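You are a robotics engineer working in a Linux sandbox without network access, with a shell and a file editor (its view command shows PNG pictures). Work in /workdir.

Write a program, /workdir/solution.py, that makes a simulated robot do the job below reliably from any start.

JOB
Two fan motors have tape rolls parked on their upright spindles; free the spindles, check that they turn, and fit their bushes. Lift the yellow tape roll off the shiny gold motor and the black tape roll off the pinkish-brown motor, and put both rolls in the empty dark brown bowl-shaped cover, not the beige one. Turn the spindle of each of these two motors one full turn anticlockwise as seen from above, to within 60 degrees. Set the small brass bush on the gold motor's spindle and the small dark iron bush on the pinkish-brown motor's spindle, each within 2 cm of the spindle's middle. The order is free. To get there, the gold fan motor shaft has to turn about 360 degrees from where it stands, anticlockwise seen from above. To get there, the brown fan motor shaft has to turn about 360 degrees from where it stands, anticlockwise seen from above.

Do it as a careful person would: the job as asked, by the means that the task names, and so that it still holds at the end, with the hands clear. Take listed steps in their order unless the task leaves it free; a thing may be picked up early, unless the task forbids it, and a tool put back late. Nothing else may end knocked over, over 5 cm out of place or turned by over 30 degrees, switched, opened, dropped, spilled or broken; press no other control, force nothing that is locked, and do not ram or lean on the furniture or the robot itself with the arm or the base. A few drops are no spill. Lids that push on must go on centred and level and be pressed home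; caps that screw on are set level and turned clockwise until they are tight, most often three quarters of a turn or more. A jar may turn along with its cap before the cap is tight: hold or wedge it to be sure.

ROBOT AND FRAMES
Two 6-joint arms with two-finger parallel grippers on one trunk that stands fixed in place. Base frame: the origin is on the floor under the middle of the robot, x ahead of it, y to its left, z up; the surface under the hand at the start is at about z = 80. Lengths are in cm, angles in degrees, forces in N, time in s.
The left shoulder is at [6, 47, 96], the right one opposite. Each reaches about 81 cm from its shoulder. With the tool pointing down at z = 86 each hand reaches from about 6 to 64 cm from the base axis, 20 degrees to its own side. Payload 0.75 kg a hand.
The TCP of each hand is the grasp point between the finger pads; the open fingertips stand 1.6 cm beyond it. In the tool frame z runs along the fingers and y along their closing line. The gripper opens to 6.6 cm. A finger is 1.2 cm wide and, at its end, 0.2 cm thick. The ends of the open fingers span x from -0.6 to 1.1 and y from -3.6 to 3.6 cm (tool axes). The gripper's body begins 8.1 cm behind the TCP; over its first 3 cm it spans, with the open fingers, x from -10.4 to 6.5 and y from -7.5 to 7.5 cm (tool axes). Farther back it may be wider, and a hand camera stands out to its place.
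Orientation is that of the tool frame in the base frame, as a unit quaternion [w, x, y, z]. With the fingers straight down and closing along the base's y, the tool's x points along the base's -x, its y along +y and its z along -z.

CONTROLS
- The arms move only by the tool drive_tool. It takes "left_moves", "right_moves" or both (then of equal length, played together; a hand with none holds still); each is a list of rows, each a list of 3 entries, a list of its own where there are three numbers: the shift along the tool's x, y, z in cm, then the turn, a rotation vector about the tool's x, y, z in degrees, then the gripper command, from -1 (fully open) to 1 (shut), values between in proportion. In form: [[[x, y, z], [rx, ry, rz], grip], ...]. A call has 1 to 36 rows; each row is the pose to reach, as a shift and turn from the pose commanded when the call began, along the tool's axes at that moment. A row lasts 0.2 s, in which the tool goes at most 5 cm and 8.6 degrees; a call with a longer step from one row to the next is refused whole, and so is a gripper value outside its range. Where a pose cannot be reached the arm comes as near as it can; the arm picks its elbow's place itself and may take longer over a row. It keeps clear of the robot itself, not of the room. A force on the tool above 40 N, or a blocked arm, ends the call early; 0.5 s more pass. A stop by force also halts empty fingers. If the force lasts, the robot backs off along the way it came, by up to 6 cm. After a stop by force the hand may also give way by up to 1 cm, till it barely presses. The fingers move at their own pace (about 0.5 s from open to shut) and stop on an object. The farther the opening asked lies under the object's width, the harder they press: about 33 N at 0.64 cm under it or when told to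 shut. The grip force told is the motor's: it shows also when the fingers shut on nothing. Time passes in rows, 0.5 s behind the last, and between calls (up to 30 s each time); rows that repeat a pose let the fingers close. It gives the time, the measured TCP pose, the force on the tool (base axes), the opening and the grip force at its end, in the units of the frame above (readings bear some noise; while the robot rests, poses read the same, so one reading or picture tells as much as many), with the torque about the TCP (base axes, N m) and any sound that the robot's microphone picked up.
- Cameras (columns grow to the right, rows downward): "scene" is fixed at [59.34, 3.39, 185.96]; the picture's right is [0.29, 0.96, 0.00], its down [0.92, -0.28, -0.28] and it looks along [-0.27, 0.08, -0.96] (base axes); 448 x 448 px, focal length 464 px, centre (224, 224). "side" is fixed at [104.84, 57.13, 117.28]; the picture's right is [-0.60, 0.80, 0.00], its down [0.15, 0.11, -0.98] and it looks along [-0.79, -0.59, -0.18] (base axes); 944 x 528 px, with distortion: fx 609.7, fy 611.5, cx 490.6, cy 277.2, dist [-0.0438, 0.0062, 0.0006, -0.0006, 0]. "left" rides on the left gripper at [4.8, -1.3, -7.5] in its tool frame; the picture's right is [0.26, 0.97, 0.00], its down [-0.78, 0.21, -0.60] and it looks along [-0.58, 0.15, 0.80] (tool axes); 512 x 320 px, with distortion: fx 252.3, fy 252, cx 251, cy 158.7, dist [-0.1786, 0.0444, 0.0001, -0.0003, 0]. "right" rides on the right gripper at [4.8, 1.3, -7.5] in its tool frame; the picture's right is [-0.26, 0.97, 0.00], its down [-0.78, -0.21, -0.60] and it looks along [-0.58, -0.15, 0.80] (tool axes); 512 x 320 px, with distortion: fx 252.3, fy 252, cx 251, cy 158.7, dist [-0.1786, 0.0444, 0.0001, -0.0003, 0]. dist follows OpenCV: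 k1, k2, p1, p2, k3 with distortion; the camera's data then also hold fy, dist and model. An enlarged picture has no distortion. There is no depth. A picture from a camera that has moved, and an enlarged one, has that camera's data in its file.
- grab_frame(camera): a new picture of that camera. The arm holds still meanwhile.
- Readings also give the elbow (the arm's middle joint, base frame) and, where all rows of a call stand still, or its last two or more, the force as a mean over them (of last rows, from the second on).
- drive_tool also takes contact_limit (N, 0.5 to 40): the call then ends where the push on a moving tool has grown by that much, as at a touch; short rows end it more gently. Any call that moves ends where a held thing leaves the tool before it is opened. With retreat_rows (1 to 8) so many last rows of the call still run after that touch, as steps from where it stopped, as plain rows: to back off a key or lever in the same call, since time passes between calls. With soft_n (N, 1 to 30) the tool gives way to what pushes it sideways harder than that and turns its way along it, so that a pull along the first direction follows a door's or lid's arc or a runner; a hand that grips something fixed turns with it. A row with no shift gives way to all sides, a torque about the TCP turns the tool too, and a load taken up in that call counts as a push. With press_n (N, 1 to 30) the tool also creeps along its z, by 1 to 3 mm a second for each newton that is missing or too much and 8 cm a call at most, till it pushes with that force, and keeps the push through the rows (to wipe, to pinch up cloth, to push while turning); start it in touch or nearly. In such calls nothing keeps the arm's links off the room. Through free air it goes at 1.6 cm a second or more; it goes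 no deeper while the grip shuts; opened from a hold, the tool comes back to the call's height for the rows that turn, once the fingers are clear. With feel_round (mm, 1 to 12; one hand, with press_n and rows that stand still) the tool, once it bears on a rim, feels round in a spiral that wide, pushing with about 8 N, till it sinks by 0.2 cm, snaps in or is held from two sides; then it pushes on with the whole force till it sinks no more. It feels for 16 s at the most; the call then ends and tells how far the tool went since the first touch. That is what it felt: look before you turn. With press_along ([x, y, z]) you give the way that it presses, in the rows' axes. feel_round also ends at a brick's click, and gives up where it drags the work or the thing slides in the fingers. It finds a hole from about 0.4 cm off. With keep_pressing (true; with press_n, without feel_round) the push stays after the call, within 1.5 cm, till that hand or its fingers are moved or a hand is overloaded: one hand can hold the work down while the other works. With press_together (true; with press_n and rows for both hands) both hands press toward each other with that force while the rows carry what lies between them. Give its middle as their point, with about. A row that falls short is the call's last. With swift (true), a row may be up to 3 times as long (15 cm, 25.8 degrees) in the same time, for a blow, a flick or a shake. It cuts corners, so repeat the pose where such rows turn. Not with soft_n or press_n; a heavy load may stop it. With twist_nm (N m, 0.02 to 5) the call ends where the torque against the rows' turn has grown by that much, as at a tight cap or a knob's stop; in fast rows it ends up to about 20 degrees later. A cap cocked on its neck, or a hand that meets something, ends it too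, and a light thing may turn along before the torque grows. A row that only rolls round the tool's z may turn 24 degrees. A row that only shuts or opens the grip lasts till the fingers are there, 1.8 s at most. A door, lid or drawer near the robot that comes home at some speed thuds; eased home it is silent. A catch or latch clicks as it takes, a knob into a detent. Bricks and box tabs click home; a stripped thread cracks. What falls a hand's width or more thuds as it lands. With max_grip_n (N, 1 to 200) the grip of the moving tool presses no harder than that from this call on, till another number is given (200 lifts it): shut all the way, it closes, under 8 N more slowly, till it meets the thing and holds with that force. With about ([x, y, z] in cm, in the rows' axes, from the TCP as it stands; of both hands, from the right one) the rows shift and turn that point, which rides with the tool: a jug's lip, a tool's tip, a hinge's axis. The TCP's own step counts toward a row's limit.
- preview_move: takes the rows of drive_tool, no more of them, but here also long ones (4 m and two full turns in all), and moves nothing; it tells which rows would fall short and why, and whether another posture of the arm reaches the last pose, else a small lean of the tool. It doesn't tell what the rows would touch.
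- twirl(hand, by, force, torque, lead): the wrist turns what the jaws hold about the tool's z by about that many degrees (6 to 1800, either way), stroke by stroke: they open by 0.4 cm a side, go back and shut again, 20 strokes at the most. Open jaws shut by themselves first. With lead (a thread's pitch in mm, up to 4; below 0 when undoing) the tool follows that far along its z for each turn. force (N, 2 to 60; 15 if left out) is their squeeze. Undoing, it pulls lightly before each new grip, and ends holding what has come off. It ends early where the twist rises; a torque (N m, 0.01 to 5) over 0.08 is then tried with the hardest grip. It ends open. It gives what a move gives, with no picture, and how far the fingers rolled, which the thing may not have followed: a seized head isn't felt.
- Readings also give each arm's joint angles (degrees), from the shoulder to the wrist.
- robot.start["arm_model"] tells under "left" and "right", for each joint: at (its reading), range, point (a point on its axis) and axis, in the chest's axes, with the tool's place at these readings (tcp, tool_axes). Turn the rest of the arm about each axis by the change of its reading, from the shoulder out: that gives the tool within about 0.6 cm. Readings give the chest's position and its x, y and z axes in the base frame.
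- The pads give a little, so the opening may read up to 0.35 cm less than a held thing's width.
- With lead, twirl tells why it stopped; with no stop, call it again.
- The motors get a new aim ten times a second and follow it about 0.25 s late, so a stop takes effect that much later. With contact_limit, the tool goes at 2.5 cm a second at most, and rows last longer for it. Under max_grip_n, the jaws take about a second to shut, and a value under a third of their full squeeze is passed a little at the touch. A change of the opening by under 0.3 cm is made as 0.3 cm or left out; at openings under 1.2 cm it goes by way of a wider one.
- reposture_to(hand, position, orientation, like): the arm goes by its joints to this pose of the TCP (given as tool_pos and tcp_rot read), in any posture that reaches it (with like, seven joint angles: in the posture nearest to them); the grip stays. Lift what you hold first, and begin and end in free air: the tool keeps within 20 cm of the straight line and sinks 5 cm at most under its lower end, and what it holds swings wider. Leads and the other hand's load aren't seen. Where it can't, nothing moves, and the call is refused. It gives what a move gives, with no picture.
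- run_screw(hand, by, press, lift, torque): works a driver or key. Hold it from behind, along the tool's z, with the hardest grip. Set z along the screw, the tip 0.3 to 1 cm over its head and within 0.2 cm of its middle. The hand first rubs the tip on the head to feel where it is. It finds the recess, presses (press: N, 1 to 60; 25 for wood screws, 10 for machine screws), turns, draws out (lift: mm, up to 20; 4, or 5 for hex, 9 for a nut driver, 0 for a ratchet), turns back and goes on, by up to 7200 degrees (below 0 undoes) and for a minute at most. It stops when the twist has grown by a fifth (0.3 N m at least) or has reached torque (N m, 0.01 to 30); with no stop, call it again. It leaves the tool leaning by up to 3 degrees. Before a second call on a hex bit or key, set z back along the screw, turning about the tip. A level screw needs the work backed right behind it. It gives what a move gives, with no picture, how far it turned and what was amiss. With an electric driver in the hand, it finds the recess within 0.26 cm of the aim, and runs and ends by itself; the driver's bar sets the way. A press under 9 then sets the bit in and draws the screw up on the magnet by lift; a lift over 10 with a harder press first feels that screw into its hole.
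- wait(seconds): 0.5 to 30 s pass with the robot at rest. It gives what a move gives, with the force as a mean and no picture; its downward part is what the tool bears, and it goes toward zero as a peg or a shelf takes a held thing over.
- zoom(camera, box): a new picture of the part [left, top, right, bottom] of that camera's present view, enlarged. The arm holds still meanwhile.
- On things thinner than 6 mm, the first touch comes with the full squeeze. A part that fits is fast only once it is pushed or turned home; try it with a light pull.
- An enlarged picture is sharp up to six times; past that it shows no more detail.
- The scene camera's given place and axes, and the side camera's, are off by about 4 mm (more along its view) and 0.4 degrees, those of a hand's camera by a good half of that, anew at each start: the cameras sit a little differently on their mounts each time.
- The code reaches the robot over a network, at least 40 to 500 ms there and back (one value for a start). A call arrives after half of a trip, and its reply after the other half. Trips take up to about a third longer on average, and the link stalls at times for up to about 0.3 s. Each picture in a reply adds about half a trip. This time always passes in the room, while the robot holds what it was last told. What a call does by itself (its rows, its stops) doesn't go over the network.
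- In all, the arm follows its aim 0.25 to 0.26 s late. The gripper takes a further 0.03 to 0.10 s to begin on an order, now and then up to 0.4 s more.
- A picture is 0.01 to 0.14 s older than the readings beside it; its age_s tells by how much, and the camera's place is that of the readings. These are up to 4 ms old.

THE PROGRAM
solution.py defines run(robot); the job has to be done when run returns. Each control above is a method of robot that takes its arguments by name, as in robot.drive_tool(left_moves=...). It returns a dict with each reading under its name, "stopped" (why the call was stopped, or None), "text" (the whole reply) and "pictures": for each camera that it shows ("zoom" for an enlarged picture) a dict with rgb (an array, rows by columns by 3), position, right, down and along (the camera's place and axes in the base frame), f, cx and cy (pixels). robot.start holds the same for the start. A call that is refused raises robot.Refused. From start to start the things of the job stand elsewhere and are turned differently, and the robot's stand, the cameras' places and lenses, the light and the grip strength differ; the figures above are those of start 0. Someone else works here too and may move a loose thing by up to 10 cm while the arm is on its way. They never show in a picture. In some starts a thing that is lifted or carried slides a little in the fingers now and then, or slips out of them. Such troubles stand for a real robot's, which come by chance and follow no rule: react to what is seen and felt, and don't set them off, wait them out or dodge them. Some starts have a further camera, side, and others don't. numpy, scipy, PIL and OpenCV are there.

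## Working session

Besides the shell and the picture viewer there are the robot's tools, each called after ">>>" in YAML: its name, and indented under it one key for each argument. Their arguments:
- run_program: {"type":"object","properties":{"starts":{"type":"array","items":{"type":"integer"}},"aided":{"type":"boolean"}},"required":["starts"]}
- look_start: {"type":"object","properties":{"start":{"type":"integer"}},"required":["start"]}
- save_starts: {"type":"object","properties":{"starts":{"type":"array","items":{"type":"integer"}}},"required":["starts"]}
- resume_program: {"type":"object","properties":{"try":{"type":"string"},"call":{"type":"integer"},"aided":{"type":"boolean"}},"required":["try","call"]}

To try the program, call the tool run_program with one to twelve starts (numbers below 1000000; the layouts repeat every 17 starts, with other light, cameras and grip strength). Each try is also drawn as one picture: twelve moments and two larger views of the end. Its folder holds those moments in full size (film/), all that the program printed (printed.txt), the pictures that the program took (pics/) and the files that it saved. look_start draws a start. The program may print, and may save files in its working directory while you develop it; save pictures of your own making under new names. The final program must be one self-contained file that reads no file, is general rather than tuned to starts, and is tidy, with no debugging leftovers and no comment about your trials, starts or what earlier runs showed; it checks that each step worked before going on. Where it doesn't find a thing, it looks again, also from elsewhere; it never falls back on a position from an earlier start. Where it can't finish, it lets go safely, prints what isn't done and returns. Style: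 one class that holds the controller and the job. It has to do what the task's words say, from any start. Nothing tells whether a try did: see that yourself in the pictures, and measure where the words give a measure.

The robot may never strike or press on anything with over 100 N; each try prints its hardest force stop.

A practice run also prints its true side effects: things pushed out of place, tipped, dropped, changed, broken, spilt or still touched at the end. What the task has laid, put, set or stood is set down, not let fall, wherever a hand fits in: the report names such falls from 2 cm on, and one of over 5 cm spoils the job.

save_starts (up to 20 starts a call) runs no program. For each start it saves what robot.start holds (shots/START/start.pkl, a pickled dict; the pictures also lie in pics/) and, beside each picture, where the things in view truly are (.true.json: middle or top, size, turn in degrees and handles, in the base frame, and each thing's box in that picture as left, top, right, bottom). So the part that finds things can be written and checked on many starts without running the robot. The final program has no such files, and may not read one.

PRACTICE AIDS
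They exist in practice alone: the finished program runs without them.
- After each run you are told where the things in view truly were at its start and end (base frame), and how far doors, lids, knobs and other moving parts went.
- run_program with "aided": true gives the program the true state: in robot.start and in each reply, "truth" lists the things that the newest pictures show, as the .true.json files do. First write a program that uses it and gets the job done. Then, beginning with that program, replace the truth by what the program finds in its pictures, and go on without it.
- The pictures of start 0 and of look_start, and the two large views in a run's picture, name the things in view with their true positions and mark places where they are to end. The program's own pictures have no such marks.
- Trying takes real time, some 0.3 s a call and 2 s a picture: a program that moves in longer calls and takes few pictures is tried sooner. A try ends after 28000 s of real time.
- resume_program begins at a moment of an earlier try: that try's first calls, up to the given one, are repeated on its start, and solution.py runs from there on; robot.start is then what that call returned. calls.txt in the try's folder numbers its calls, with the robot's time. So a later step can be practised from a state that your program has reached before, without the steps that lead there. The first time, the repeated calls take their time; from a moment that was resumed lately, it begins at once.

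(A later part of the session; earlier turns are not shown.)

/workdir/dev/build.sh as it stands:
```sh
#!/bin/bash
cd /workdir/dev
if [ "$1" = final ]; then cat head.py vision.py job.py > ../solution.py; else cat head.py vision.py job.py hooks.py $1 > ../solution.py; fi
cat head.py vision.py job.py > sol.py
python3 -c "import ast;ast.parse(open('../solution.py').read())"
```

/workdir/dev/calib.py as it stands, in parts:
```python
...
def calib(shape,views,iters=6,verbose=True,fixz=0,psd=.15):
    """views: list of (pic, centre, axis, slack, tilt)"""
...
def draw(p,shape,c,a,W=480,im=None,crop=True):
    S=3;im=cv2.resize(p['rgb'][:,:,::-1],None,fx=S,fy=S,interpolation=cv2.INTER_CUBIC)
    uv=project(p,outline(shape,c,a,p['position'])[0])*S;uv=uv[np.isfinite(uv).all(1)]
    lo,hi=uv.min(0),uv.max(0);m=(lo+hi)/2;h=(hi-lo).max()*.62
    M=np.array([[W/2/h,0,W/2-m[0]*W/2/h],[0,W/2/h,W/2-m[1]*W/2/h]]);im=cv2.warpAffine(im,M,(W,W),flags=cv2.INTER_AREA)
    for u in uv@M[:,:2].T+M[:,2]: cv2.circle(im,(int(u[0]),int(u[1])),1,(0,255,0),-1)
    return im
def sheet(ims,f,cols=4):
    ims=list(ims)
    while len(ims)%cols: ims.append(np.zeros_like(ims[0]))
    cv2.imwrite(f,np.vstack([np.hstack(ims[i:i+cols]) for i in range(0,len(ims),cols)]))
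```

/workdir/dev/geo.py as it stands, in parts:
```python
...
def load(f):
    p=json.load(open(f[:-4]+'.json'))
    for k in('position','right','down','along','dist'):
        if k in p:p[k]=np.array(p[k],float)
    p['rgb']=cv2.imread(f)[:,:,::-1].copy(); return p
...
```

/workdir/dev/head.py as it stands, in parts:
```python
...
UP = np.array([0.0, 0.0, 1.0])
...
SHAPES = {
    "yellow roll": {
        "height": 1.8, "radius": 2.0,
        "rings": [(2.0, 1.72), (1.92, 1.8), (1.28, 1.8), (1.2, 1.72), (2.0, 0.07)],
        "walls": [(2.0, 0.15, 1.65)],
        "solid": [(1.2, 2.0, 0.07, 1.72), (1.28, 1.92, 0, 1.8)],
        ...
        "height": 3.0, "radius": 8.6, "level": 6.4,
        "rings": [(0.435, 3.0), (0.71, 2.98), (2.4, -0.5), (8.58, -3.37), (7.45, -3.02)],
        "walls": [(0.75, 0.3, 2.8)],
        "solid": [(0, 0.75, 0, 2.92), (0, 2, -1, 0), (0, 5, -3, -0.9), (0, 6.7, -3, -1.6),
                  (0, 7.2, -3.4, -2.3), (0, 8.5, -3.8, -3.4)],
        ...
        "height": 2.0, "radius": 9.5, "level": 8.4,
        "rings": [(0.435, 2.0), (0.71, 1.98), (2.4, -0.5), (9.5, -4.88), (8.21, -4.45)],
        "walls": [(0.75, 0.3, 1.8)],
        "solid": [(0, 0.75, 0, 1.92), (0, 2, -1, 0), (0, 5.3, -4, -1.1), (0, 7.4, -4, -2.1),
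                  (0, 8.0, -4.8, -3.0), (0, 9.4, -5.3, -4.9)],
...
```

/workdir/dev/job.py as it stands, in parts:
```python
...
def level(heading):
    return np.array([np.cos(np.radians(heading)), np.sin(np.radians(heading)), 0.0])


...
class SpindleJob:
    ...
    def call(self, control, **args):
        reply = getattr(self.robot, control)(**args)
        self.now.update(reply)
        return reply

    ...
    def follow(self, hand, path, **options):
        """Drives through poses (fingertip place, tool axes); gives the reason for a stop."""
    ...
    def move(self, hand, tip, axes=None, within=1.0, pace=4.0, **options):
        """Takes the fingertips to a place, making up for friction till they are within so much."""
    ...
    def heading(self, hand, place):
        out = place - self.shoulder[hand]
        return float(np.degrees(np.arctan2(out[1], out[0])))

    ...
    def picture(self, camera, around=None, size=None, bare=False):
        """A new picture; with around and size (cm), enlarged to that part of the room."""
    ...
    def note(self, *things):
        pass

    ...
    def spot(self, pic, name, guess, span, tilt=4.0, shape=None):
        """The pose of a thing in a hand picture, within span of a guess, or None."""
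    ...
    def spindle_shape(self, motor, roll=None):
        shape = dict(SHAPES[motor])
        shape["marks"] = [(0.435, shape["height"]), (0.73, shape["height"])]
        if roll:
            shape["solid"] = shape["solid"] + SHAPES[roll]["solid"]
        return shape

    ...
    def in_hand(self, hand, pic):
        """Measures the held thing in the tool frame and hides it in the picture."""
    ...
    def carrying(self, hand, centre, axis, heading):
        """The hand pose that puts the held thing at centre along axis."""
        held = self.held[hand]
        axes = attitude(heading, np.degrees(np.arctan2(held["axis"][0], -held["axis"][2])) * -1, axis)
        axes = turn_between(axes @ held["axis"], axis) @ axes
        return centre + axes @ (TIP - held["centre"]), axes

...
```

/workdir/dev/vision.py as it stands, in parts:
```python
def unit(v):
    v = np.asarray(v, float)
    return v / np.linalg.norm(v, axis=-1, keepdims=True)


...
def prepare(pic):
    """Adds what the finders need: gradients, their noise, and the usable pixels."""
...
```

View /workdir/pics/m1.png

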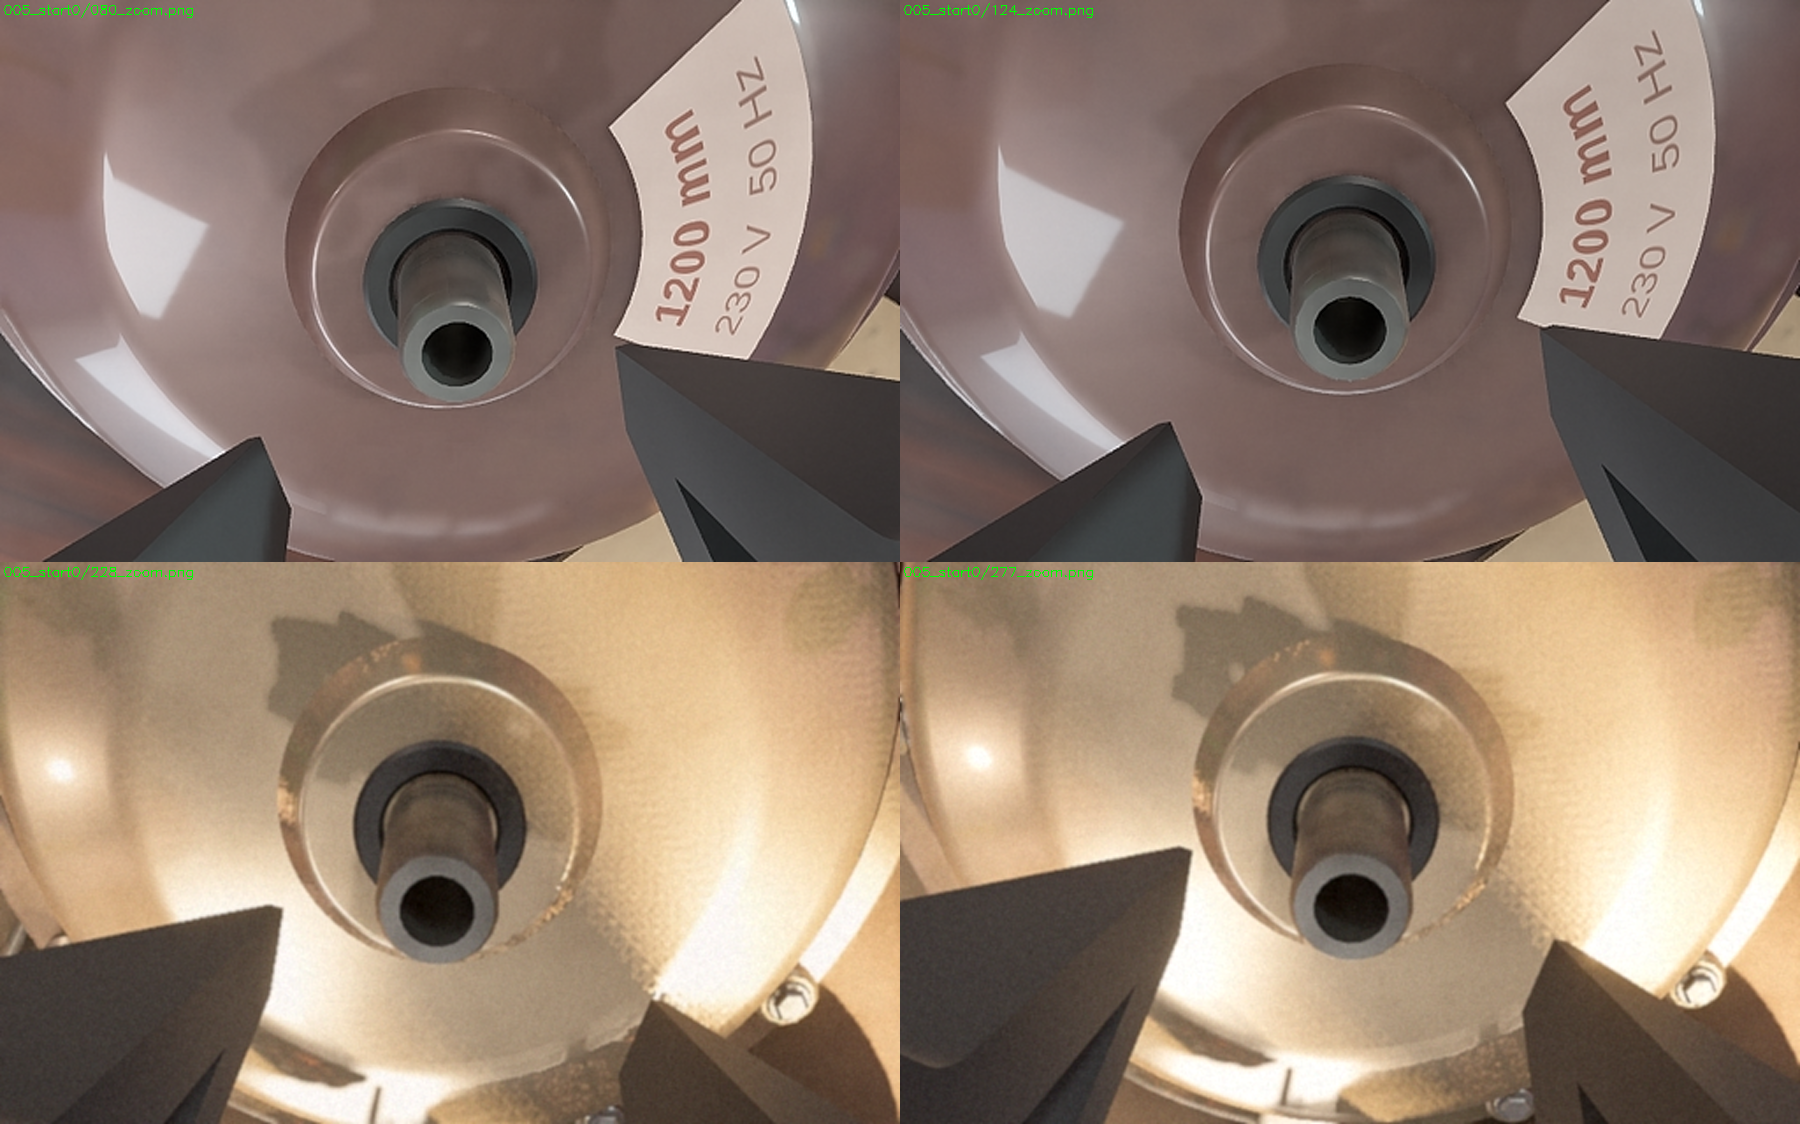

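```bash
cd /workdir/dev && cat > c1.py <<'E'
from calib import *
import pickle, sol
L=pickle.load(open('../runs/005_start0/log.pkl','rb'))
P={e['n']:e for e in L if e['kind']=='pic'}
def getpic(n,clear=None):
    p=sol.prepare(P[n]['pic'])
    if clear is not None: p['clear']=np.unpackbits(clear)[:p['clear'].size].reshape(p['clear'].shape).astype(np.float32)
    return p
ims=[]
for name,ns in (('brown motor',(64,68,103,127,130)),('gold motor',(192,196,240,275,281))):
    h=sol.SHAPES[name]['height'];views=[]
    for n in ns:
        fs=[e for e in L if e['kind']=='fit' and e['n']==n and e['shape']['height']==h and e['result']]
        e=max(fs,key=lambda e:e['result']['match'])
        views.append((getpic(n,e['clear']),e['result']['centre'],e['result']['axis'],.2,1.0))
    sh=dict(sol.SHAPES[name]);sh['rings']=[(0.435,h),(0.68,h),(1.3,0.03),(0.9,.05),(2.05,-.02),(2.4,-.5)]+sh['rings'][3:]
    sh,poses=calib(sh,views,iters=8)
    for v,q in zip(views,poses): print(np.round(q[0],2),np.round(np.degrees(q[1][:2]),2))
    s2=dict(sh);s2['rings']=sh['rings'][:6]
    ims+=[draw(v[0],s2,q[0],q[1],W=600) for v,q in list(zip(views,poses))[1:4]]
sheet(ims,'../pics/a.png',3)
E
python3 c1.py
```

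```text
   r 0.445 z 2.000  +-0.005 0.000  support 0.95 n 195
   r 0.688 z 1.999  +-0.006 0.015  support 0.74 n 205
   r 1.238 z 0.045  +-0.009 0.028  support 0.78 n 170
   r 0.875 z 0.141  +-0.009 0.033  support 0.79 n 134
   r 2.015 z -0.072  +-0.014 0.029  support 0.62 n 173
   r 2.396 z -0.616  +-0.016 0.034  support 0.70 n 238
   r 9.532 z -4.919  +-0.067 0.098  support 0.69 n 177
   r 8.262 z -4.418  +-0.063 0.132  support 0.60 n 41
   match [0.68 0.8  0.79 0.78 0.74]
[ 47.88 -12.31  88.48] [ 0.82 -0.82]
[ 47.82 -12.11  88.57] [ 1.32 -0.6 ]
[ 47.64 -12.11  88.55] [ 1.42 -0.48]
[ 47.58 -12.01  88.62] [ 1.5  -0.72]
[ 47.57 -12.07  88.56] [ 1.48 -0.91]
   r 0.432 z 3.000  +-0.005 0.000  support 0.93 n 195
   r 0.670 z 2.991  +-0.006 0.019  support 0.65 n 205
   r 1.221 z 0.169  +-0.009 0.038  support 0.94 n 168
   r 0.817 z -0.018  +-0.009 0.050  support 0.54 n 124
   r 2.002 z -0.034  +-0.014 0.038  support 0.65 n 241
   r 2.372 z -0.513  +-0.016 0.044  support 0.68 n 242
   r 8.547 z -3.470  +-0.058 0.091  support 0.63 n 196
   r 7.436 z -3.025  +-0.053 0.103  support 0.53 n 43
   match [0.54 0.79 0.79 0.75 0.75]
[53.37 30.11 86.37] [0.44 2.87]
[53.37 29.83 86.5 ] [0.67 3.27]
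[53.34 29.76 86.48] [0.64 3.19]
[53.24 29.56 86.49] [0.92 3.21]
[53.23 29.58 86.49] [0.92 3.25]
```

View /workdir/pics/a.png

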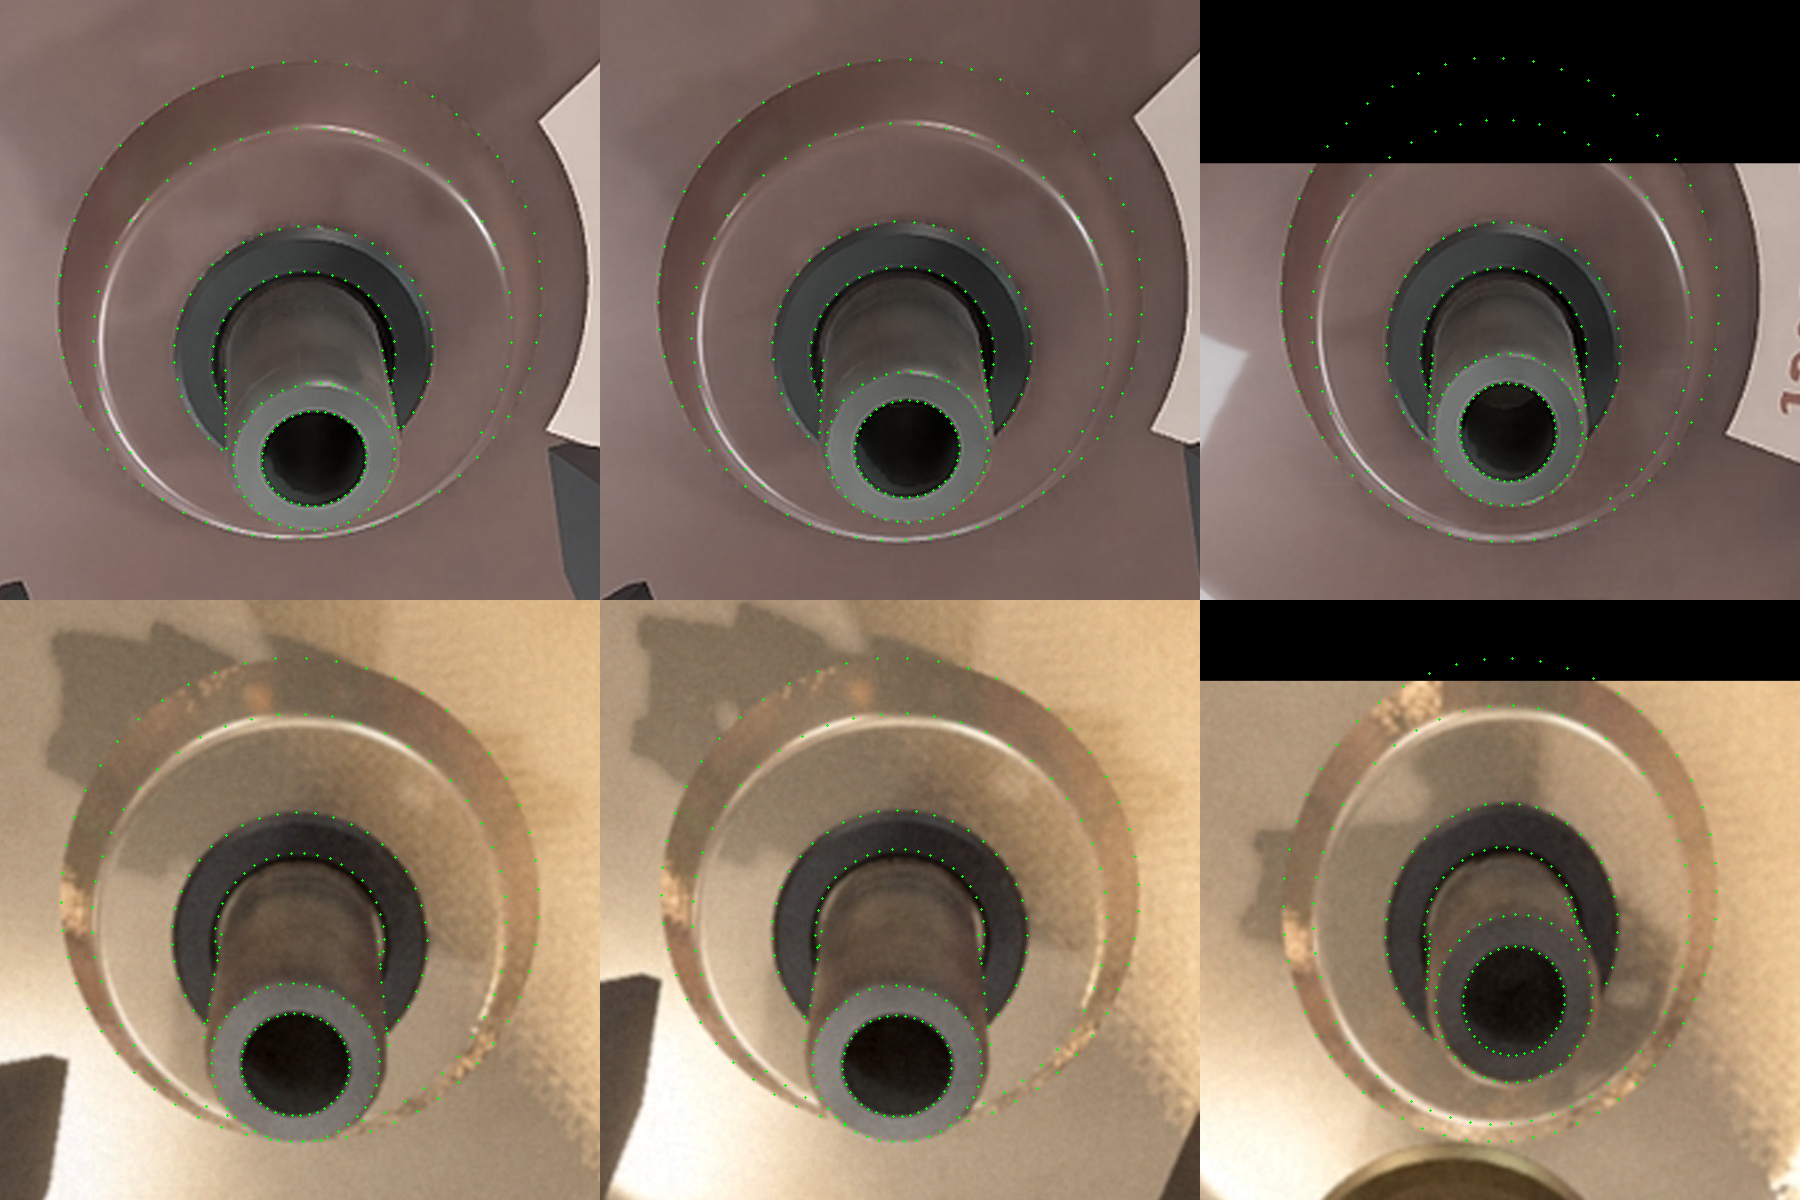

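```bash
cd /workdir/dev && cat > kin.py <<'E'
import pickle,numpy as np
from scipy.spatial.transform import Rotation as R
np.set_printoptions(precision=2,suppress=True,linewidth=220)
IDX=[0,1,3,4,5,6]
def fk(m,q,chest):
    Rr=np.eye(3);p=np.zeros(3);ax=[];pt=[]
    for i in IDX:
        a=Rr@np.array(m['axis'][i]);o=Rr@np.array(m['point'][i])+p;ax.append(a);pt.append(o+chest)
        d=R.from_rotvec(a*np.radians(q[IDX.index(i)]-m['at'][i])).as_matrix()
        Rr=d@Rr;p=d@(p-o)+o
    pos=Rr@np.array(m['tcp'])+p+chest;rot=Rr@np.array(m['tool_axes']).T
    J=np.array([np.r_[np.cross(a,pos-o),a] for a,o in zip(ax,pt)]).T
    return pos,rot,J
def pose(s,h):
    w,x,y,z=s[h+'_tcp_rot'];return np.array(s[h+'_tool_pos']),R.from_quat([x,y,z,w]).as_matrix()
if __name__=='__main__':
    S=pickle.load(open('../shots/0/start.pkl','rb'));L=pickle.load(open('../runs/005_start0/log.pkl','rb'))
    import sys
    h=sys.argv[1];m=S['arm_model'][h];ch=np.array(S['chest position'])
    cp,cr=pose(S,h);k=0
    for e in L:
        if e['kind']!='move' or h+'_moves' not in e['args']: continue
        row=e['args'][h+'_moves'][-1];s=e['st']
        cp=cp+cr@np.array(row[0]);cr=cr@R.from_rotvec(row[1],degrees=True).as_matrix()
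        if s['stopped']: break
        q=np.array(s[h+'_joint angles'])[IDX];p,r=pose(s,h);fp,fr,J=fk(m,q,ch)
        dq=np.degrees(np.linalg.solve(J,np.r_[cp-p,R.from_matrix(cr@r.T).as_rotvec()]))
        tau=J.T@np.r_[np.array(s[h+'_contact_force'])/100,s[h+'_wrist_torque']]
        k+=1
        if k<60: print(e['n'],len(e['args'][h+'_moves']),'q',q,'dq',dq,'tau',-tau,'fk',fp-p)
E
python3 kin.py right
```

```text
1 12 q [ 19.2 -22.   99.5   0.7 102.6  -0.6] dq [ 0.78 -0.46  0.17 -0.73  0.17  0.66] tau [-0.31 -0.07  3.96 -0.25  2.75 -0.04] fk [ 0.02 -0.02 -0.  ]
13 1 q [ 19.1 -22.2  99.9   0.7 102.7  -0.7] dq [ 0.91 -0.27 -0.2  -0.65  0.1   0.7 ] tau [-0.46 -0.24  1.98 -0.4   1.5  -0.09] fk [-0.01  0.01 -0.01]
14 12 q [39.6 23.7 69.5 -0.2 86.5  0.5] dq [ 0.26  0.79 -0.77 -0.5   0.16 -0.16] tau [ 0.26 -1.86 -5.88  0.   -3.96 -0.03] fk [ 0.01  0.01 -0.05]
17 1 q [39.6 23.7 69.3 -0.2 86.5  0.5] dq [ 0.27  0.78 -0.74 -0.57  0.28 -0.16] tau [ 0.07 -1.57 -5.27 -0.09 -3.58  0.01] fk [0.04 0.01 0.04]
18 6 q [39.4 22.  93.   1.9 34.8 -1.8] dq [-0.2  -0.89  0.19 -0.39 -0.52  0.13] tau [-0.53  0.69  4.83 -0.14  2.56 -0.01] fk [ 0.02  0.   -0.02]
19 1 q [38.8 20.9 93.8  3.  33.9 -2.6] dq [ 0.06 -1.39  0.29 -1.42 -0.47  1.15] tau [-0.76 -0.4   4.71 -0.2   2.64  0.01] fk [ 0.03 -0.04 -0.05]
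20 1 q [39.  20.5 93.9  1.3 33.8 -0.7] dq [ 0.12 -1.5   0.24 -0.55 -0.19  0.1 ] tau [ 0.52 -1.48  2.31  0.07  1.9  -0.01] fk [-0.02 -0.02 -0.03]
22 1 q [38.9 20.5 93.9  4.4 33.8 -3.6] dq [-0.2  -0.91  0.09 -0.29 -0.08  0.22] tau [-0.58 -0.83  1.81 -0.06  1.45  0.07] fk [ 0.02 -0.04 -0.05]
23 1 q [38.6 20.5 93.9  5.  33.8 -3.7] dq [-0.15 -0.3  -0.04 -0.72 -0.04  0.54] tau [-0.41 -0.54  0.46 -0.01  0.57  0.06] fk [-0.    0.01 -0.07]
24 1 q [38.5 20.5 93.9  5.1 33.8 -3.5] dq [-0.05  0.31 -0.2  -1.22  0.06  0.59] tau [-0.1   0.97  0.36 -0.11  0.02 -0.06] fk [ 0.02 -0.02 -0.07]
25 1 q [38.5 20.7 93.9  4.3 34.1 -3.4] dq [ 0.05  0.64 -0.31 -0.97 -0.15  0.57] tau [-0.24  0.19 -2.91 -0.07 -1.74 -0.06] fk [ 0.02 -0.04 -0.02]
26 1 q [38.5 21.  93.8  4.2 34.1 -3.3] dq [ 0.2   0.65 -0.34 -0.75 -0.5   0.59] tau [ 0.4   0.1  -3.68  0.08 -2.39 -0.05] fk [0.04 0.02 0.04]
27 1 q [38.5 21.  93.8  4.6 33.9 -3.3] dq [ 0.34  0.68 -0.4  -0.87 -0.53  0.6 ] tau [ 0.14  0.84 -2.21  0.09 -1.81  0.01] fk [ 0.03 -0.01  0.01]
28 4 q [38.8 22.5 94.2  4.7 31.3 -3.3] dq [ 0.27  0.66  0.38 -0.87 -0.56  0.42] tau [0.38 2.89 2.88 0.14 0.81 0.1 ] fk [ 0.01  0.03 -0.05]
29 2 q [38.8 22.6 95.   5.1 30.7 -4. ] dq [ 0.22  0.51  0.38 -1.25 -0.04  0.78] tau [0.04 2.76 2.75 0.   1.1  0.03] fk [ 0.03  0.03 -0.03]
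30 1 q [38.8 22.6 95.3  5.1 31.  -4. ] dq [ 0.18  0.3   0.23 -1.5   0.16  1.11] tau [ 0.89  1.63  2.02  0.07  1.1  -0.04] fk [-0.04  0.01 -0.05]
31 1 q [38.8 22.6 95.3  4.3 31.1 -3.1] dq [ 0.2   0.13 -0.04 -1.29  0.27  0.86] tau [ 0.55  1.69  2.35  0.03  1.17 -0.03] fk [ 0.02  0.04 -0.01]
32 1 q [38.8 22.6 95.3  4.2 31.7 -3.1] dq [ 0.11 -0.04 -0.33 -0.65 -0.17  0.29] tau [ 0.07 -1.48 -2.63  0.1  -1.27  0.04] fk [ 0.03 -0.   -0.03]
33 2 q [38.8 22.6 95.1  4.6 31.5 -3.6] dq [ 0.08 -0.24 -0.3  -0.62 -0.55  0.37] tau [ 0.08 -1.7  -2.96  0.03 -1.66 -0.  ] fk [ 0.01  0.01 -0.03]
34 1 q [38.8 22.6 95.1  4.9 31.2 -3.8] dq [ 0.05 -0.46 -0.21 -0.68 -0.62  0.66] tau [-0.02 -1.49 -1.94 -0.05 -1.12 -0.06] fk [-0.04  0.01 -0.06]
35 1 q [38.8 22.6 95.   4.7 30.7 -3.4] dq [-0.01 -0.46 -0.19 -0.4  -0.13 -0.03] tau [-0.2  -0.87 -2.41  0.1  -1.    0.07] fk [ 0.02  0.01 -0.01]
36 5 q [38.7 21.4 92.7  4.6 35.9 -3.4] dq [-0.13 -1.53 -0.69 -0.72  0.17  0.26] tau [-0.89 -4.37 -3.61 -0.11 -0.96 -0.03] fk [ 0.04 -0.05 -0.04]
37 2 q [38.6 20.3 92.2  4.4 36.3 -3.3] dq [-0.1  -1.52 -0.63 -0.67 -0.09  0.26] tau [-0.85 -4.86 -3.75 -0.16 -0.88 -0.03] fk [-0.03  0.01 -0.01]
39 10 q [61.1 41.9 55.3 -2.6 48.8  1.1] dq [ 0.13  0.12  0.17  0.16 -0.57 -0.4 ] tau [ 0.61 -1.99 -4.61  0.06 -3.21 -0.02] fk [ 0.07 -0.01 -0.04]
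40 1 q [61.3 42.7 56.2 -1.1 48.   0.1] dq [ 0.1   0.59  0.3   0.34 -0.38 -0.2 ] tau [-0.03  3.37  3.19  0.06  1.25  0.02] fk [ 0.05 -0.02 -0.05]
41 2 q [61.3 44.7 59.2 -0.6 43.6  0.1] dq [ 0.11  0.5   0.49 -0.12 -0.38  0.24] tau [-0.42  3.23  2.6  -0.1   0.84 -0.01] fk [ 0.03 -0.04 -0.01]
43 1 q [60.7 44.8 66.3  3.2 34.3 -1.9] dq [-0.28 -0.65  0.89  0.7  -0.86 -0.57] tau [-0.16  1.93  3.81 -0.03  2.    0.03] fk [-0.05 -0.01 -0.02]
44 1 q [60.1 44.8 67.2  5.  33.5 -3.6] dq [-0.13 -1.87  0.46 -0.17 -0.59  0.16] tau [-0.04 -0.38  4.92 -0.05  3.22  0.04] fk [0.03 0.01 0.01]
45 1 q [60.1 43.8 67.3  4.  33.1 -2.7] dq [ 0.06 -2.03 -0.11 -0.07 -0.   -0.07] tau [ 0.18 -2.91  0.66 -0.05  1.11 -0.05] fk [ 0.01  0.05 -0.  ]
46 1 q [60.1 43.6 67.3  3.9 33.4 -2.8] dq [ 0.21 -1.98 -0.74  0.28  0.48 -0.35] tau [ 0.23 -5.23 -3.19  0.1  -0.71  0.01] fk [-0.01  0.01 -0.02]
47 1 q [60.3 43.6 66.3  4.2 34.4 -2.9] dq [ 0.2  -1.88 -0.36  0.05 -0.14 -0.2 ] tau [ 0.53 -5.67 -4.47  0.25 -1.48  0.06] fk [-0.    0.   -0.05]
48 1 q [60.3 43.5 66.3  4.1 34.3 -2.9] dq [ 0.21 -1.73  0.03 -0.17 -0.71  0.13] tau [ 0.36 -3.73 -2.    0.08 -0.69  0.  ] fk [-0.    0.02  0.01]
49 1 q [60.3 43.5 66.3  3.9 33.9 -2.7] dq [ 0.16 -1.58  0.5  -0.12 -0.88  0.18] tau [ 0.57 -0.71  1.86  0.04  1.2  -0.03] fk [ 0.03 -0.05 -0.05]
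50 8 q [60.4 44.4 68.3  4.2 28.9 -2.9] dq [ 0.17  0.71  0.04 -0.13 -0.14  0.08] tau [0.79 3.   2.92 0.2  1.02 0.12] fk [ 0.02 -0.03 -0.08]
51 5 q [60.4 46.3 68.2  4.7 29.4 -3.5] dq [ 0.15  1.01 -0.2  -0.49  0.21  0.49] tau [ 0.17  2.99  0.07  0.06 -0.76  0.03] fk [ 0.02 -0.04 -0.09]
52 1 q [60.4 46.3 68.1  4.7 29.4 -3.5] dq [ 0.12  1.27 -0.36 -0.79  0.47  0.78] tau [-0.07  2.45 -1.28 -0.07 -1.23 -0.05] fk [ 0.05 -0.01 -0.03]
53 1 q [60.5 46.5 67.6  4.  30.1 -2.2] dq [ 0.05  1.32  0.03 -0.51  0.03 -0.01] tau [ 0.56  2.69 -3.11 -0.05 -2.5  -0.11] fk [ 0.    0.   -0.04]
54 1 q [60.5 46.6 67.6  3.9 29.7 -2.4] dq [-0.07  1.29  0.42 -0.   -0.05 -0.83] tau [ 0.63  5.75  2.94 -0.16  0.51 -0.17] fk [ 0.03 -0.01 -0.07]
55 1 q [60.4 46.6 67.8  4.5 29.3 -3.5] dq [-0.13  1.28  0.57 -0.01  0.38 -0.54] tau [-0.71  5.01  2.4  -0.2   0.66 -0.04] fk [ 0.06 -0.04 -0.07]
56 1 q [60.4 46.6 67.8  4.7 29.4 -3.4] dq [-0.09  1.19  0.91 -0.38  0.49 -0.14] tau [-0.15  6.04  3.33 -0.32  1.1  -0.17] fk [-0.03 -0.01 -0.08]
57 1 q [60.3 47.  67.8  4.3 30.  -2.7] dq [-0.03  0.78  0.74  0.1  -0.01 -1.15] tau [ 0.27  4.59  3.42 -0.31  1.33 -0.21] fk [0.02 0.01 0.04]
58 7 q [60.2 44.9 66.   3.8 37.8 -2.8] dq [-0.15 -2.04 -0.35 -0.06  0.06 -0.23] tau [-1.   -5.89 -4.27 -0.19 -1.3  -0.07] fk [ 0.05 -0.01 -0.  ]
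59 5 q [60.1 42.1 64.9  3.7 38.1 -2.3] dq [-0.22 -1.99 -0.28 -0.04 -0.24  0.04] tau [-0.24 -4.   -2.11 -0.05 -0.59 -0.04] fk [ 0.04 -0.02 -0.09]
60 1 q [60.1 42.  64.8  3.7 38.1 -2.3] dq [-0.25 -1.96 -0.21  0.08 -0.24 -0.07] tau [-0.3  -4.   -1.94 -0.1  -0.46 -0.05] fk [ 0.06 -0.02  0.02]
61 3 q [60.1 38.2 57.8  3.  48.6 -1.4] dq [-0.2  -1.7  -0.88  0.03  0.46  0.01] tau [-0.75 -4.88 -3.8  -0.17 -1.26 -0.05] fk [0.02 0.01 0.02]
62 11 q [39.  24.3 68.1  1.5 86.6 -0.6] dq [ 0.08 -1.24 -0.18 -0.68  0.44  0.2 ] tau [-0.42  0.97  5.73 -0.34  4.63 -0.02] fk [-0.    0.04  0.01]
65 4 q [38.9 34.5 60.2  1.2 79.1 -0.7] dq [ 0.1   0.7  -0.92 -0.57 -0.28 -0.03] tau [-0.38 -1.85 -6.13 -0.19 -4.89 -0.05] fk [ 0.04 -0.03 -0.04]
66 1 q [38.9 36.3 59.4  1.2 78.1 -0.9] dq [ 0.27  0.93 -1.14 -0.58  0.23  0.13] tau [-0.36 -2.78 -6.86  0.06 -4.95  0.01] fk [ 0.02 -0.02 -0.01]
67 1 q [38.9 36.5 59.2  1.3 78.1 -1. ] dq [ 0.26  0.68 -0.74 -0.59  0.07  0.38] tau [-0.67 -1.69 -4.75 -0.08 -3.52  0.03] fk [-0.02 -0.01 -0.07]
69 5 q [39.4 38.5 59.9  1.  76.3 -0.5] dq [ 0.2   0.94 -0.35 -0.35  0.29  0.38] tau [0.27 3.35 2.84 0.21 0.69 0.06] fk [-0.04 -0.01  0.01]
70 1 q [39.4 38.9 60.1  1.3 76.2 -0.5] dq [ 0.18  0.94 -0.28 -0.42  0.6   0.35] tau [0.51 3.08 2.7  0.21 1.06 0.01] fk [ 0.    0.03 -0.05]
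71 9 q [40.8 40.9 57.4 -3.1 80.5 47.8] dq [ 0.23  0.43 -0.22 -0.6  -0.23  0.19] tau [ 0.82 -2.97 -6.79  0.11 -4.61  0.01] fk [ 0.01 -0.04 -0.03]
72 1 q [40.9 40.9 57.3 -3.3 79.7 47.8] dq [ 0.18 -0.11 -0.06 -0.53 -0.34  0.04] tau [ 0.23 -0.58 -1.29  0.02 -1.1  -0.05] fk [ 0.02 -0.   -0.02]
73 1 q [40.9 40.9 57.3 -3.2 79.4 47.4] dq [ 0.17 -0.63  0.12 -0.7  -0.08  0.42] tau [-0.32  1.8   4.33  0.03  2.91 -0.02] fk [ 0.01 -0.04 -0.05]
74 1 q [40.9 40.9 57.3 -3.5 79.4 47.9] dq [ 0.19 -1.23  0.45 -0.63  0.03  0.23] tau [-0.11  2.09  5.64  0.02  4.21 -0.01] fk [-0.   -0.02 -0.04]
75 1 q [40.9 40.9 57.6 -3.5 79.4 48. ] dq [ 0.16 -1.87  0.52 -0.47  0.02 -0.04] tau [0.36 1.11 6.18 0.24 5.45 0.03] fk [ 0.03 -0.02 -0.03]
76 1 q [40.9 40.2 57.9 -3.5 79.5 47.7] dq [ 0.18 -1.75  0.11 -0.39  0.15  0.11] tau [ 0.02  0.48  4.99  0.21  4.66 -0.01] fk [ 0.01 -0.02 -0.  ]
77 1 q [40.9 40.2 57.9 -3.5 79.6 47.7] dq [ 0.15 -1.56 -0.36 -0.24  0.18  0.19] tau [-0.03 -2.71 -0.59  0.03  0.94  0.05] fk [ 0.03 -0.02 -0.04]
78 1 q [41.  40.2 57.9 -3.4 79.6 47.7] dq [ 0.11 -1.54 -0.36 -0.32  0.25  0.17] tau [ 0.18 -0.18  1.53  0.01  1.65  0.02] fk [-0.03  0.02 -0.05]
```

```bash
cd /workdir/dev && python3 - <<'E'
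import re
s=open('head.py').read()
s=s.replace('''        "rings": [(0.435, 3.0), (0.71, 2.98), (2.4, -0.5), (8.58, -3.37), (7.45, -3.02)],''','''        "rings": [(0.438, 3.0), (0.678, 3.0), (1.235, 0.1), (0.86, 0.08), (2.015, -0.06), (2.39, -0.57),
                  (8.6, -3.5), (7.48, -3.05)],''')
s=s.replace('''        "rings": [(0.435, 2.0), (0.71, 1.98), (2.4, -0.5), (9.5, -4.88), (8.21, -4.45)],''','''        "rings": [(0.442, 2.0), (0.684, 2.0), (1.235, 0.06), (0.87, 0.12), (2.01, -0.06), (2.39, -0.6),
                  (9.5, -4.9), (8.24, -4.42)],''')
s=s.replace('(0, 2, -1, 0), (0, 5, -3','(0, 2, -1, -0.08), (0, 5, -3').replace('(0, 2, -1, 0), (0, 5.3','(0, 2, -1, -0.08), (0, 5.3')
open('head.py','w').write(s)
E
cat > x1.py <<'E'


def run(robot):
    st=_pk.load(open('/workdir/shots/0/start.pkl','rb'))
    class R: pass
    now=robot.start
    r=R(); r.start=st
    job=SpindleJob(r); job.robot=robot
    h='left'; job.grip[h]=1.0
    job.call('wait',seconds=0.5)
    job.mount_error[h]=np.array([0.2,0.02,0.04])
    job.held[h]={'name':'brass bush','centre':np.array([.33,.01,2.23]),'axis':unit([-0.006,0.005,-1])}
    job.picture(h)
    sp={'centre':np.array([53.27,29.58,86.45]),'axis':unit([np.radians(.92),np.radians(3.25),1])}
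    shape=job.spindle_shape('gold motor')
    towards=job.heading(h,sp['centre'])
    def stroke(tip,axes,kind):
        out=level(towards); side=np.cross(UP,out)
        start,rot=job.tip(h),job.pose(h)[1]
        def P(up,a,b): return tip+up*UP, Rotation.from_rotvec(a*out+b*side,degrees=True).as_matrix()@axes
        if kind==0: path=[P(2,1.2,1.2),P(4,2.5,2.5),P(4,2.5,2.5),P(3.7,1.2,1.2),P(3.3,0,0),P(2.4,0,0),P(1.5,0,0),P(.8,0,0),P(.3,0,0),P(0,0,0),P(0,0,0)]
        if kind==1: path=[P(2,1.2,-1.2),P(4,2.5,-2.5),P(4,2.5,-2.5),P(3.7,1.2,-1.2),P(3.3,0,0),P(2.4,0,0),P(1.5,0,0),P(.8,0,0),P(.3,0,0),P(0,0,0),P(0,0,0)]
        if kind==2: path=[P(2,1.2,1.2),P(4,2.5,2.5),P(4,2.5,2.5)]+[P(4*t,2.5*t*t,2.5*t*t) for t in np.linspace(1,0,13)[1:]]+[P(0,0,0)]
        job.follow(h,path)
    try:
        job.move(h,*job.carrying(h,sp['centre']+5*sp['axis'],sp['axis'],towards),within=2)
        rnd=np.random.default_rng(1)
        for kind in (0,1,2):
            for k in range(7):
                d=np.zeros(3) if k<4 else np.r_[rnd.normal(size=2)*.1,0]
                tip,axes=job.carrying(h,sp['centre']+4.5*sp['axis']+d,sp['axis'],towards)
                stroke(tip,axes,kind)
                job.note(kind,k,'err',job.tip(h)-tip,Rotation.from_matrix(job.pose(h)[1]@axes.T).as_rotvec(degrees=True),job.now[h+'_joint angles'])
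            pic=job.picture(h,job.tip(h)-2.2*UP,8)
            job.in_hand(h,pic); job.spot(pic,'gold motor',sp,0,tilt=1,shape=shape)
    finally: _pk.dump(_LOG, open('log.pkl', 'wb'))
E
./build.sh x1.py
```

```text
(no output)
```

>>> resume_program:
  try: "005_start0"
  call: 281
  aided: true

```text
start 0: the program crashed; ended at 403 s after 13 calls; force stops 0; side effects: bush tipped; bush was dropped, not set down; brass shaft bush was let fall 10 cm into its place; picture: runs/006_start0/film.png
truly, at the start (base frame, cm): yellow tape roll middle [53.5, 30.2, 87.3], turned -90.0 degrees; cover top [37.0, 9.0, 80.4], turned -90.0 degrees; insulating tape roll middle [48.0, -12.0, 89.3], turned -90.0 degrees; gold fan motor shaft middle [53.5, 30.2, 87.9], turned to 0.0 degrees (shut 0.0, open 360.0); brown fan motor shaft middle [48.0, -12.0, 89.5], turned to 0.0 degrees (shut 0.0, open 360.0); brass shaft bush middle [25.5, 13.5, 80.7], turned 94.0 degrees; gold fan motor middle [53.5, 30.2, 83.3], turned -70.0 degrees; iron shaft bush middle [33.3, -10.1, 80.7], turned 64.0 degrees; brown fan motor middle [48.0, -12.0, 84.2], turned -90.0 degrees; scorched motor cover middle [37.0, 9.0, 82.2], turned -90.0 degrees; yellow screwdriver middle [33.5, 27.3, 81.2], turned 85.0 degrees; teal nose pliers middle [35.0, 36.5, 80.8], turned -5.0 degrees; teal nose pliers handle middle [33.3, 38.8, 81.6], turned to 1.0 degrees (shut 0.0, open 34.0); red nose pliers middle [35.5, 39.5, 80.5], turned -15.0 degrees; red nose pliers handle middle [34.6, 41.9, 80.5], turned to 2.0 degrees (shut 0.0, open 34.0); threading wire middle [59.3, 17.9, 80.5], turned -90.0 degrees
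truly, at the end (base frame, cm): yellow tape roll middle [33.8, 6.4, 82.2], turned 164.0 degrees; cover top [35.6, 9.0, 80.4], turned -87.0 degrees; insulating tape roll middle [36.3, 10.7, 82.3], turned -76.0 degrees; gold fan motor shaft middle [53.5, 30.1, 87.9], turned to 364.0 degrees (shut 0.0, open 360.0); brown fan motor shaft middle [47.8, -12.0, 89.5], turned to 364.9 degrees (shut 0.0, open 360.0); brass shaft bush middle [55.9, 14.4, 81.0], turned -76.0 degrees; gold fan motor middle [53.5, 30.1, 83.3], turned -70.0 degrees; iron shaft bush middle [47.8, -12.0, 89.1], turned 68.0 degrees; brown fan motor middle [47.8, -12.0, 84.2], turned -90.0 degrees; cardboard sheet middle [62.2, 21.2, 80.1], turned -90.0 degrees; wound stator middle [70.2, 34.2, 87.9], turned -80.0 degrees; threading wire middle [59.3, 17.9, 80.5], turned -90.0 degrees; slate fan motor shaft middle [51.8, 50.5, 92.0], turned to 0.0 degrees (shut 0.0, open 360.0); grey motor cover middle [70.2, 34.2, 81.8], turned -90.0 degrees; wound stator middle [70.6, 15.1, 87.9], turned -80.0 degrees; slate fan motor middle [51.8, 50.5, 83.3], turned -40.0 degrees
truly, parts that move: gold fan motor shaft turns from 0 (shut) to 360 (open) degrees: 0 at the start, 0 to 364 on the way, 364 at the end; brown fan motor shaft turns from 0 (shut) to 360 (open) degrees: 0 at the start, 0 to 370 on the way, 364.9 at the end; teal nose pliers handle turns from 0 (shut) to 34 (open) degrees: 1 at the start, 1 to 1 on the way, 1 at the end; red nose pliers handle turns from 0 (shut) to 34 (open) degrees: 2 at the start, 2 to 2 on the way, 2 at the end; pink combination pliers handle turns from 0 (shut) to 34 (open) degrees: 5 at the start, 5 to 5 on the way, 5 at the end; slate fan motor shaft turns from 0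 (shut) to 360 (open) degrees: 0 at the start, 0 to 0 on the way, 0 at the end; tool drawer slides from 0 (shut) to 300 (open) mm: 0 at the start, 0 to 0 on the way, 0 at the end
Traceback (most recent call last):
  File "solution.py", line 776, in run
    stroke(tip,axes,kind)
    ~~~~~~^^^^^^^^^^^^^^^
  File "solution.py", line 768, in stroke
    job.follow(h,path)
    ~~~~~~~~~~^^^^^^^^
  File "solution.py", line 366, in follow
    raise RuntimeError(f"the {name} slipped out of the fingers")
RuntimeError: the brass bush slipped out of the fingers
```

```bash
cd /workdir && cat runs/006_start0/notes.txt && tail -16 runs/006_start0/calls.txt && ls runs/006_start0/pics && python3 - <<'E'
import pickle
L=pickle.load(open('runs/006_start0/log.pkl','rb'))
for e in L:
    if e['kind']=='move': print(e['n'],e['st']['time'],e['st']['left_gripper_width'],e['st']['left_grasp_force'],e['st']['stopped'])
print(e['st']['text'])
E
```

```text
[4 379s] 0 0 err [-0.06, 0.07, 0.74] [0.16, -0.66, 0.33] [18.7, 30.9, 0.0, 68.3, 2.7, 79.6, -1.8]
[5 382s] 0 1 err [0.08, 0.04, 0.6] [-0.3, -0.6, -0.26] [18.4, 31.3, 0.0, 68.0, 3.3, 79.6, -2.7]
[6 385s] 0 2 err [-0.03, -0.05, -0.25] [-0.22, -0.14, -0.04] [18.6, 31.9, 0.0, 68.6, 3.3, 78.9, -2.4]
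[7 388s] 0 3 err [-0.0, -0.04, -0.15] [0.43, 0.21, 0.06] [18.8, 32.4, 0.0, 67.6, 2.8, 80.0, -2.0]
[8 391s] 0 4 err [0.02, 0.08, -0.19] [-0.14, 0.31, -0.05] [18.3, 32.3, 0.0, 67.8, 3.3, 79.8, -2.6]
[9 394s] 0 5 err [-0.03, 0.04, -0.01] [0.03, -0.07, -0.05] [18.7, 32.0, 0.0, 67.9, 3.1, 79.6, -2.1]
[10 397s] 0 6 err [0.06, -0.07, 0.33] [0.03, -0.07, -0.05] [18.6, 32.1, 0.0, 67.2, 3.1, 80.2, -2.2]
[11 397s] spot brass bush [53.54, 29.79, 90.87] [0.48, 3.24] 0.67 0.80 [91.08000183105469, 79.4000015258789, 55.790000915527344] 87.00
[11 397s] in hand [0.31, 0.0, 2.62] [-0.12, 0.21]
[11 397s] spot gold motor [53.3, 29.66, 86.4] [0.56, 3.27] 0.76 0.44 [199.94000244140625, 166.5, 125.62000274658203] 87.00
[12 400s] 1 0 err [-0.03, -0.01, 0.91] [-0.5, -1.25, -0.0] [18.5, 30.5, 0.0, 67.9, 3.3, 80.1, -2.3]
[13 403s] STOP stopped in row 11 (left hand): the held thing left the tool; the commanded pose is now the measured one
279 372.4 s drive_tool
280 373.4 s drive_tool
281 373.6 s zoom
282 374.9 s wait
283 375.1 s grab_frame
284 376.2 s drive_tool
285 379.2 s drive_tool
286 382.1 s drive_tool
287 385.0 s drive_tool
288 388.0 s drive_tool
289 390.9 s drive_tool
290 393.8 s drive_tool
291 396.8 s drive_tool
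292 397.0 s zoom
293 400.1 s drive_tool
294 403.3 s drive_tool
321_zoom.json
321_zoom.png
323_left.json
323_left.png
333_zoom.json
333_zoom.png
1 374.9 2.31 32.5 None
3 376.2 2.31 33.3 None
4 379.2 2.31 33.2 None
5 382.1 2.31 33.1 None
6 385.0 2.31 33.3 None
7 388.0 2.31 33.3 None
8 390.9 2.31 32.9 None
9 393.8 2.31 33.0 None
10 396.8 2.31 32.7 None
12 400.1 2.31 32.5 None
13 403.3 0.0 23.0 stopped in row 11 (left hand): the held thing left the tool; the commanded pose is now the measured one
time: 403.3
left_tool_pos: [53.72, 29.87, 93.68]
left_tcp_rot: [-0.002, 0.175, 0.984, -0.028]
left_contact_force: [2.7, -0.7, -0.1]
left_wrist_torque: [-0.04, 0.1, 0.02]
left_gripper_width: 0.0
left_grasp_force: 23.0
left_joint angles: [18.5, 32.0, 0.0, 66.9, 3.2, 80.8, -2.2]
left_elbow: [25.9, 40.4, 118.29]
right_tool_pos: [27.27, -39.47, 113.37]
right_tcp_rot: [0.02, -0.17, 0.985, 0.012]
right_contact_force: [-0.8, -0.2, 0.2]
right_wrist_torque: [0.0, -0.01, -0.01]
right_gripper_width: 4.2
right_grasp_force: 0.0
right_joint angles: [18.6, -25.0, 0.0, 100.3, 1.1, 102.3, -0.8]
right_elbow: [-0.89, -49.3, 125.7]
left joints allow a turn about the tool's z of: [170.0, -170.0]
chest position: [0.01, 0.01, 95.99]
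chest axes: [[1.0, 0.0, 0.0], [0.0, 1.0, 0.0], [0.0, 0.0, 1.0]]
stopped in row 11 (left hand): the held thing left the tool; the commanded pose is now the measured one
```

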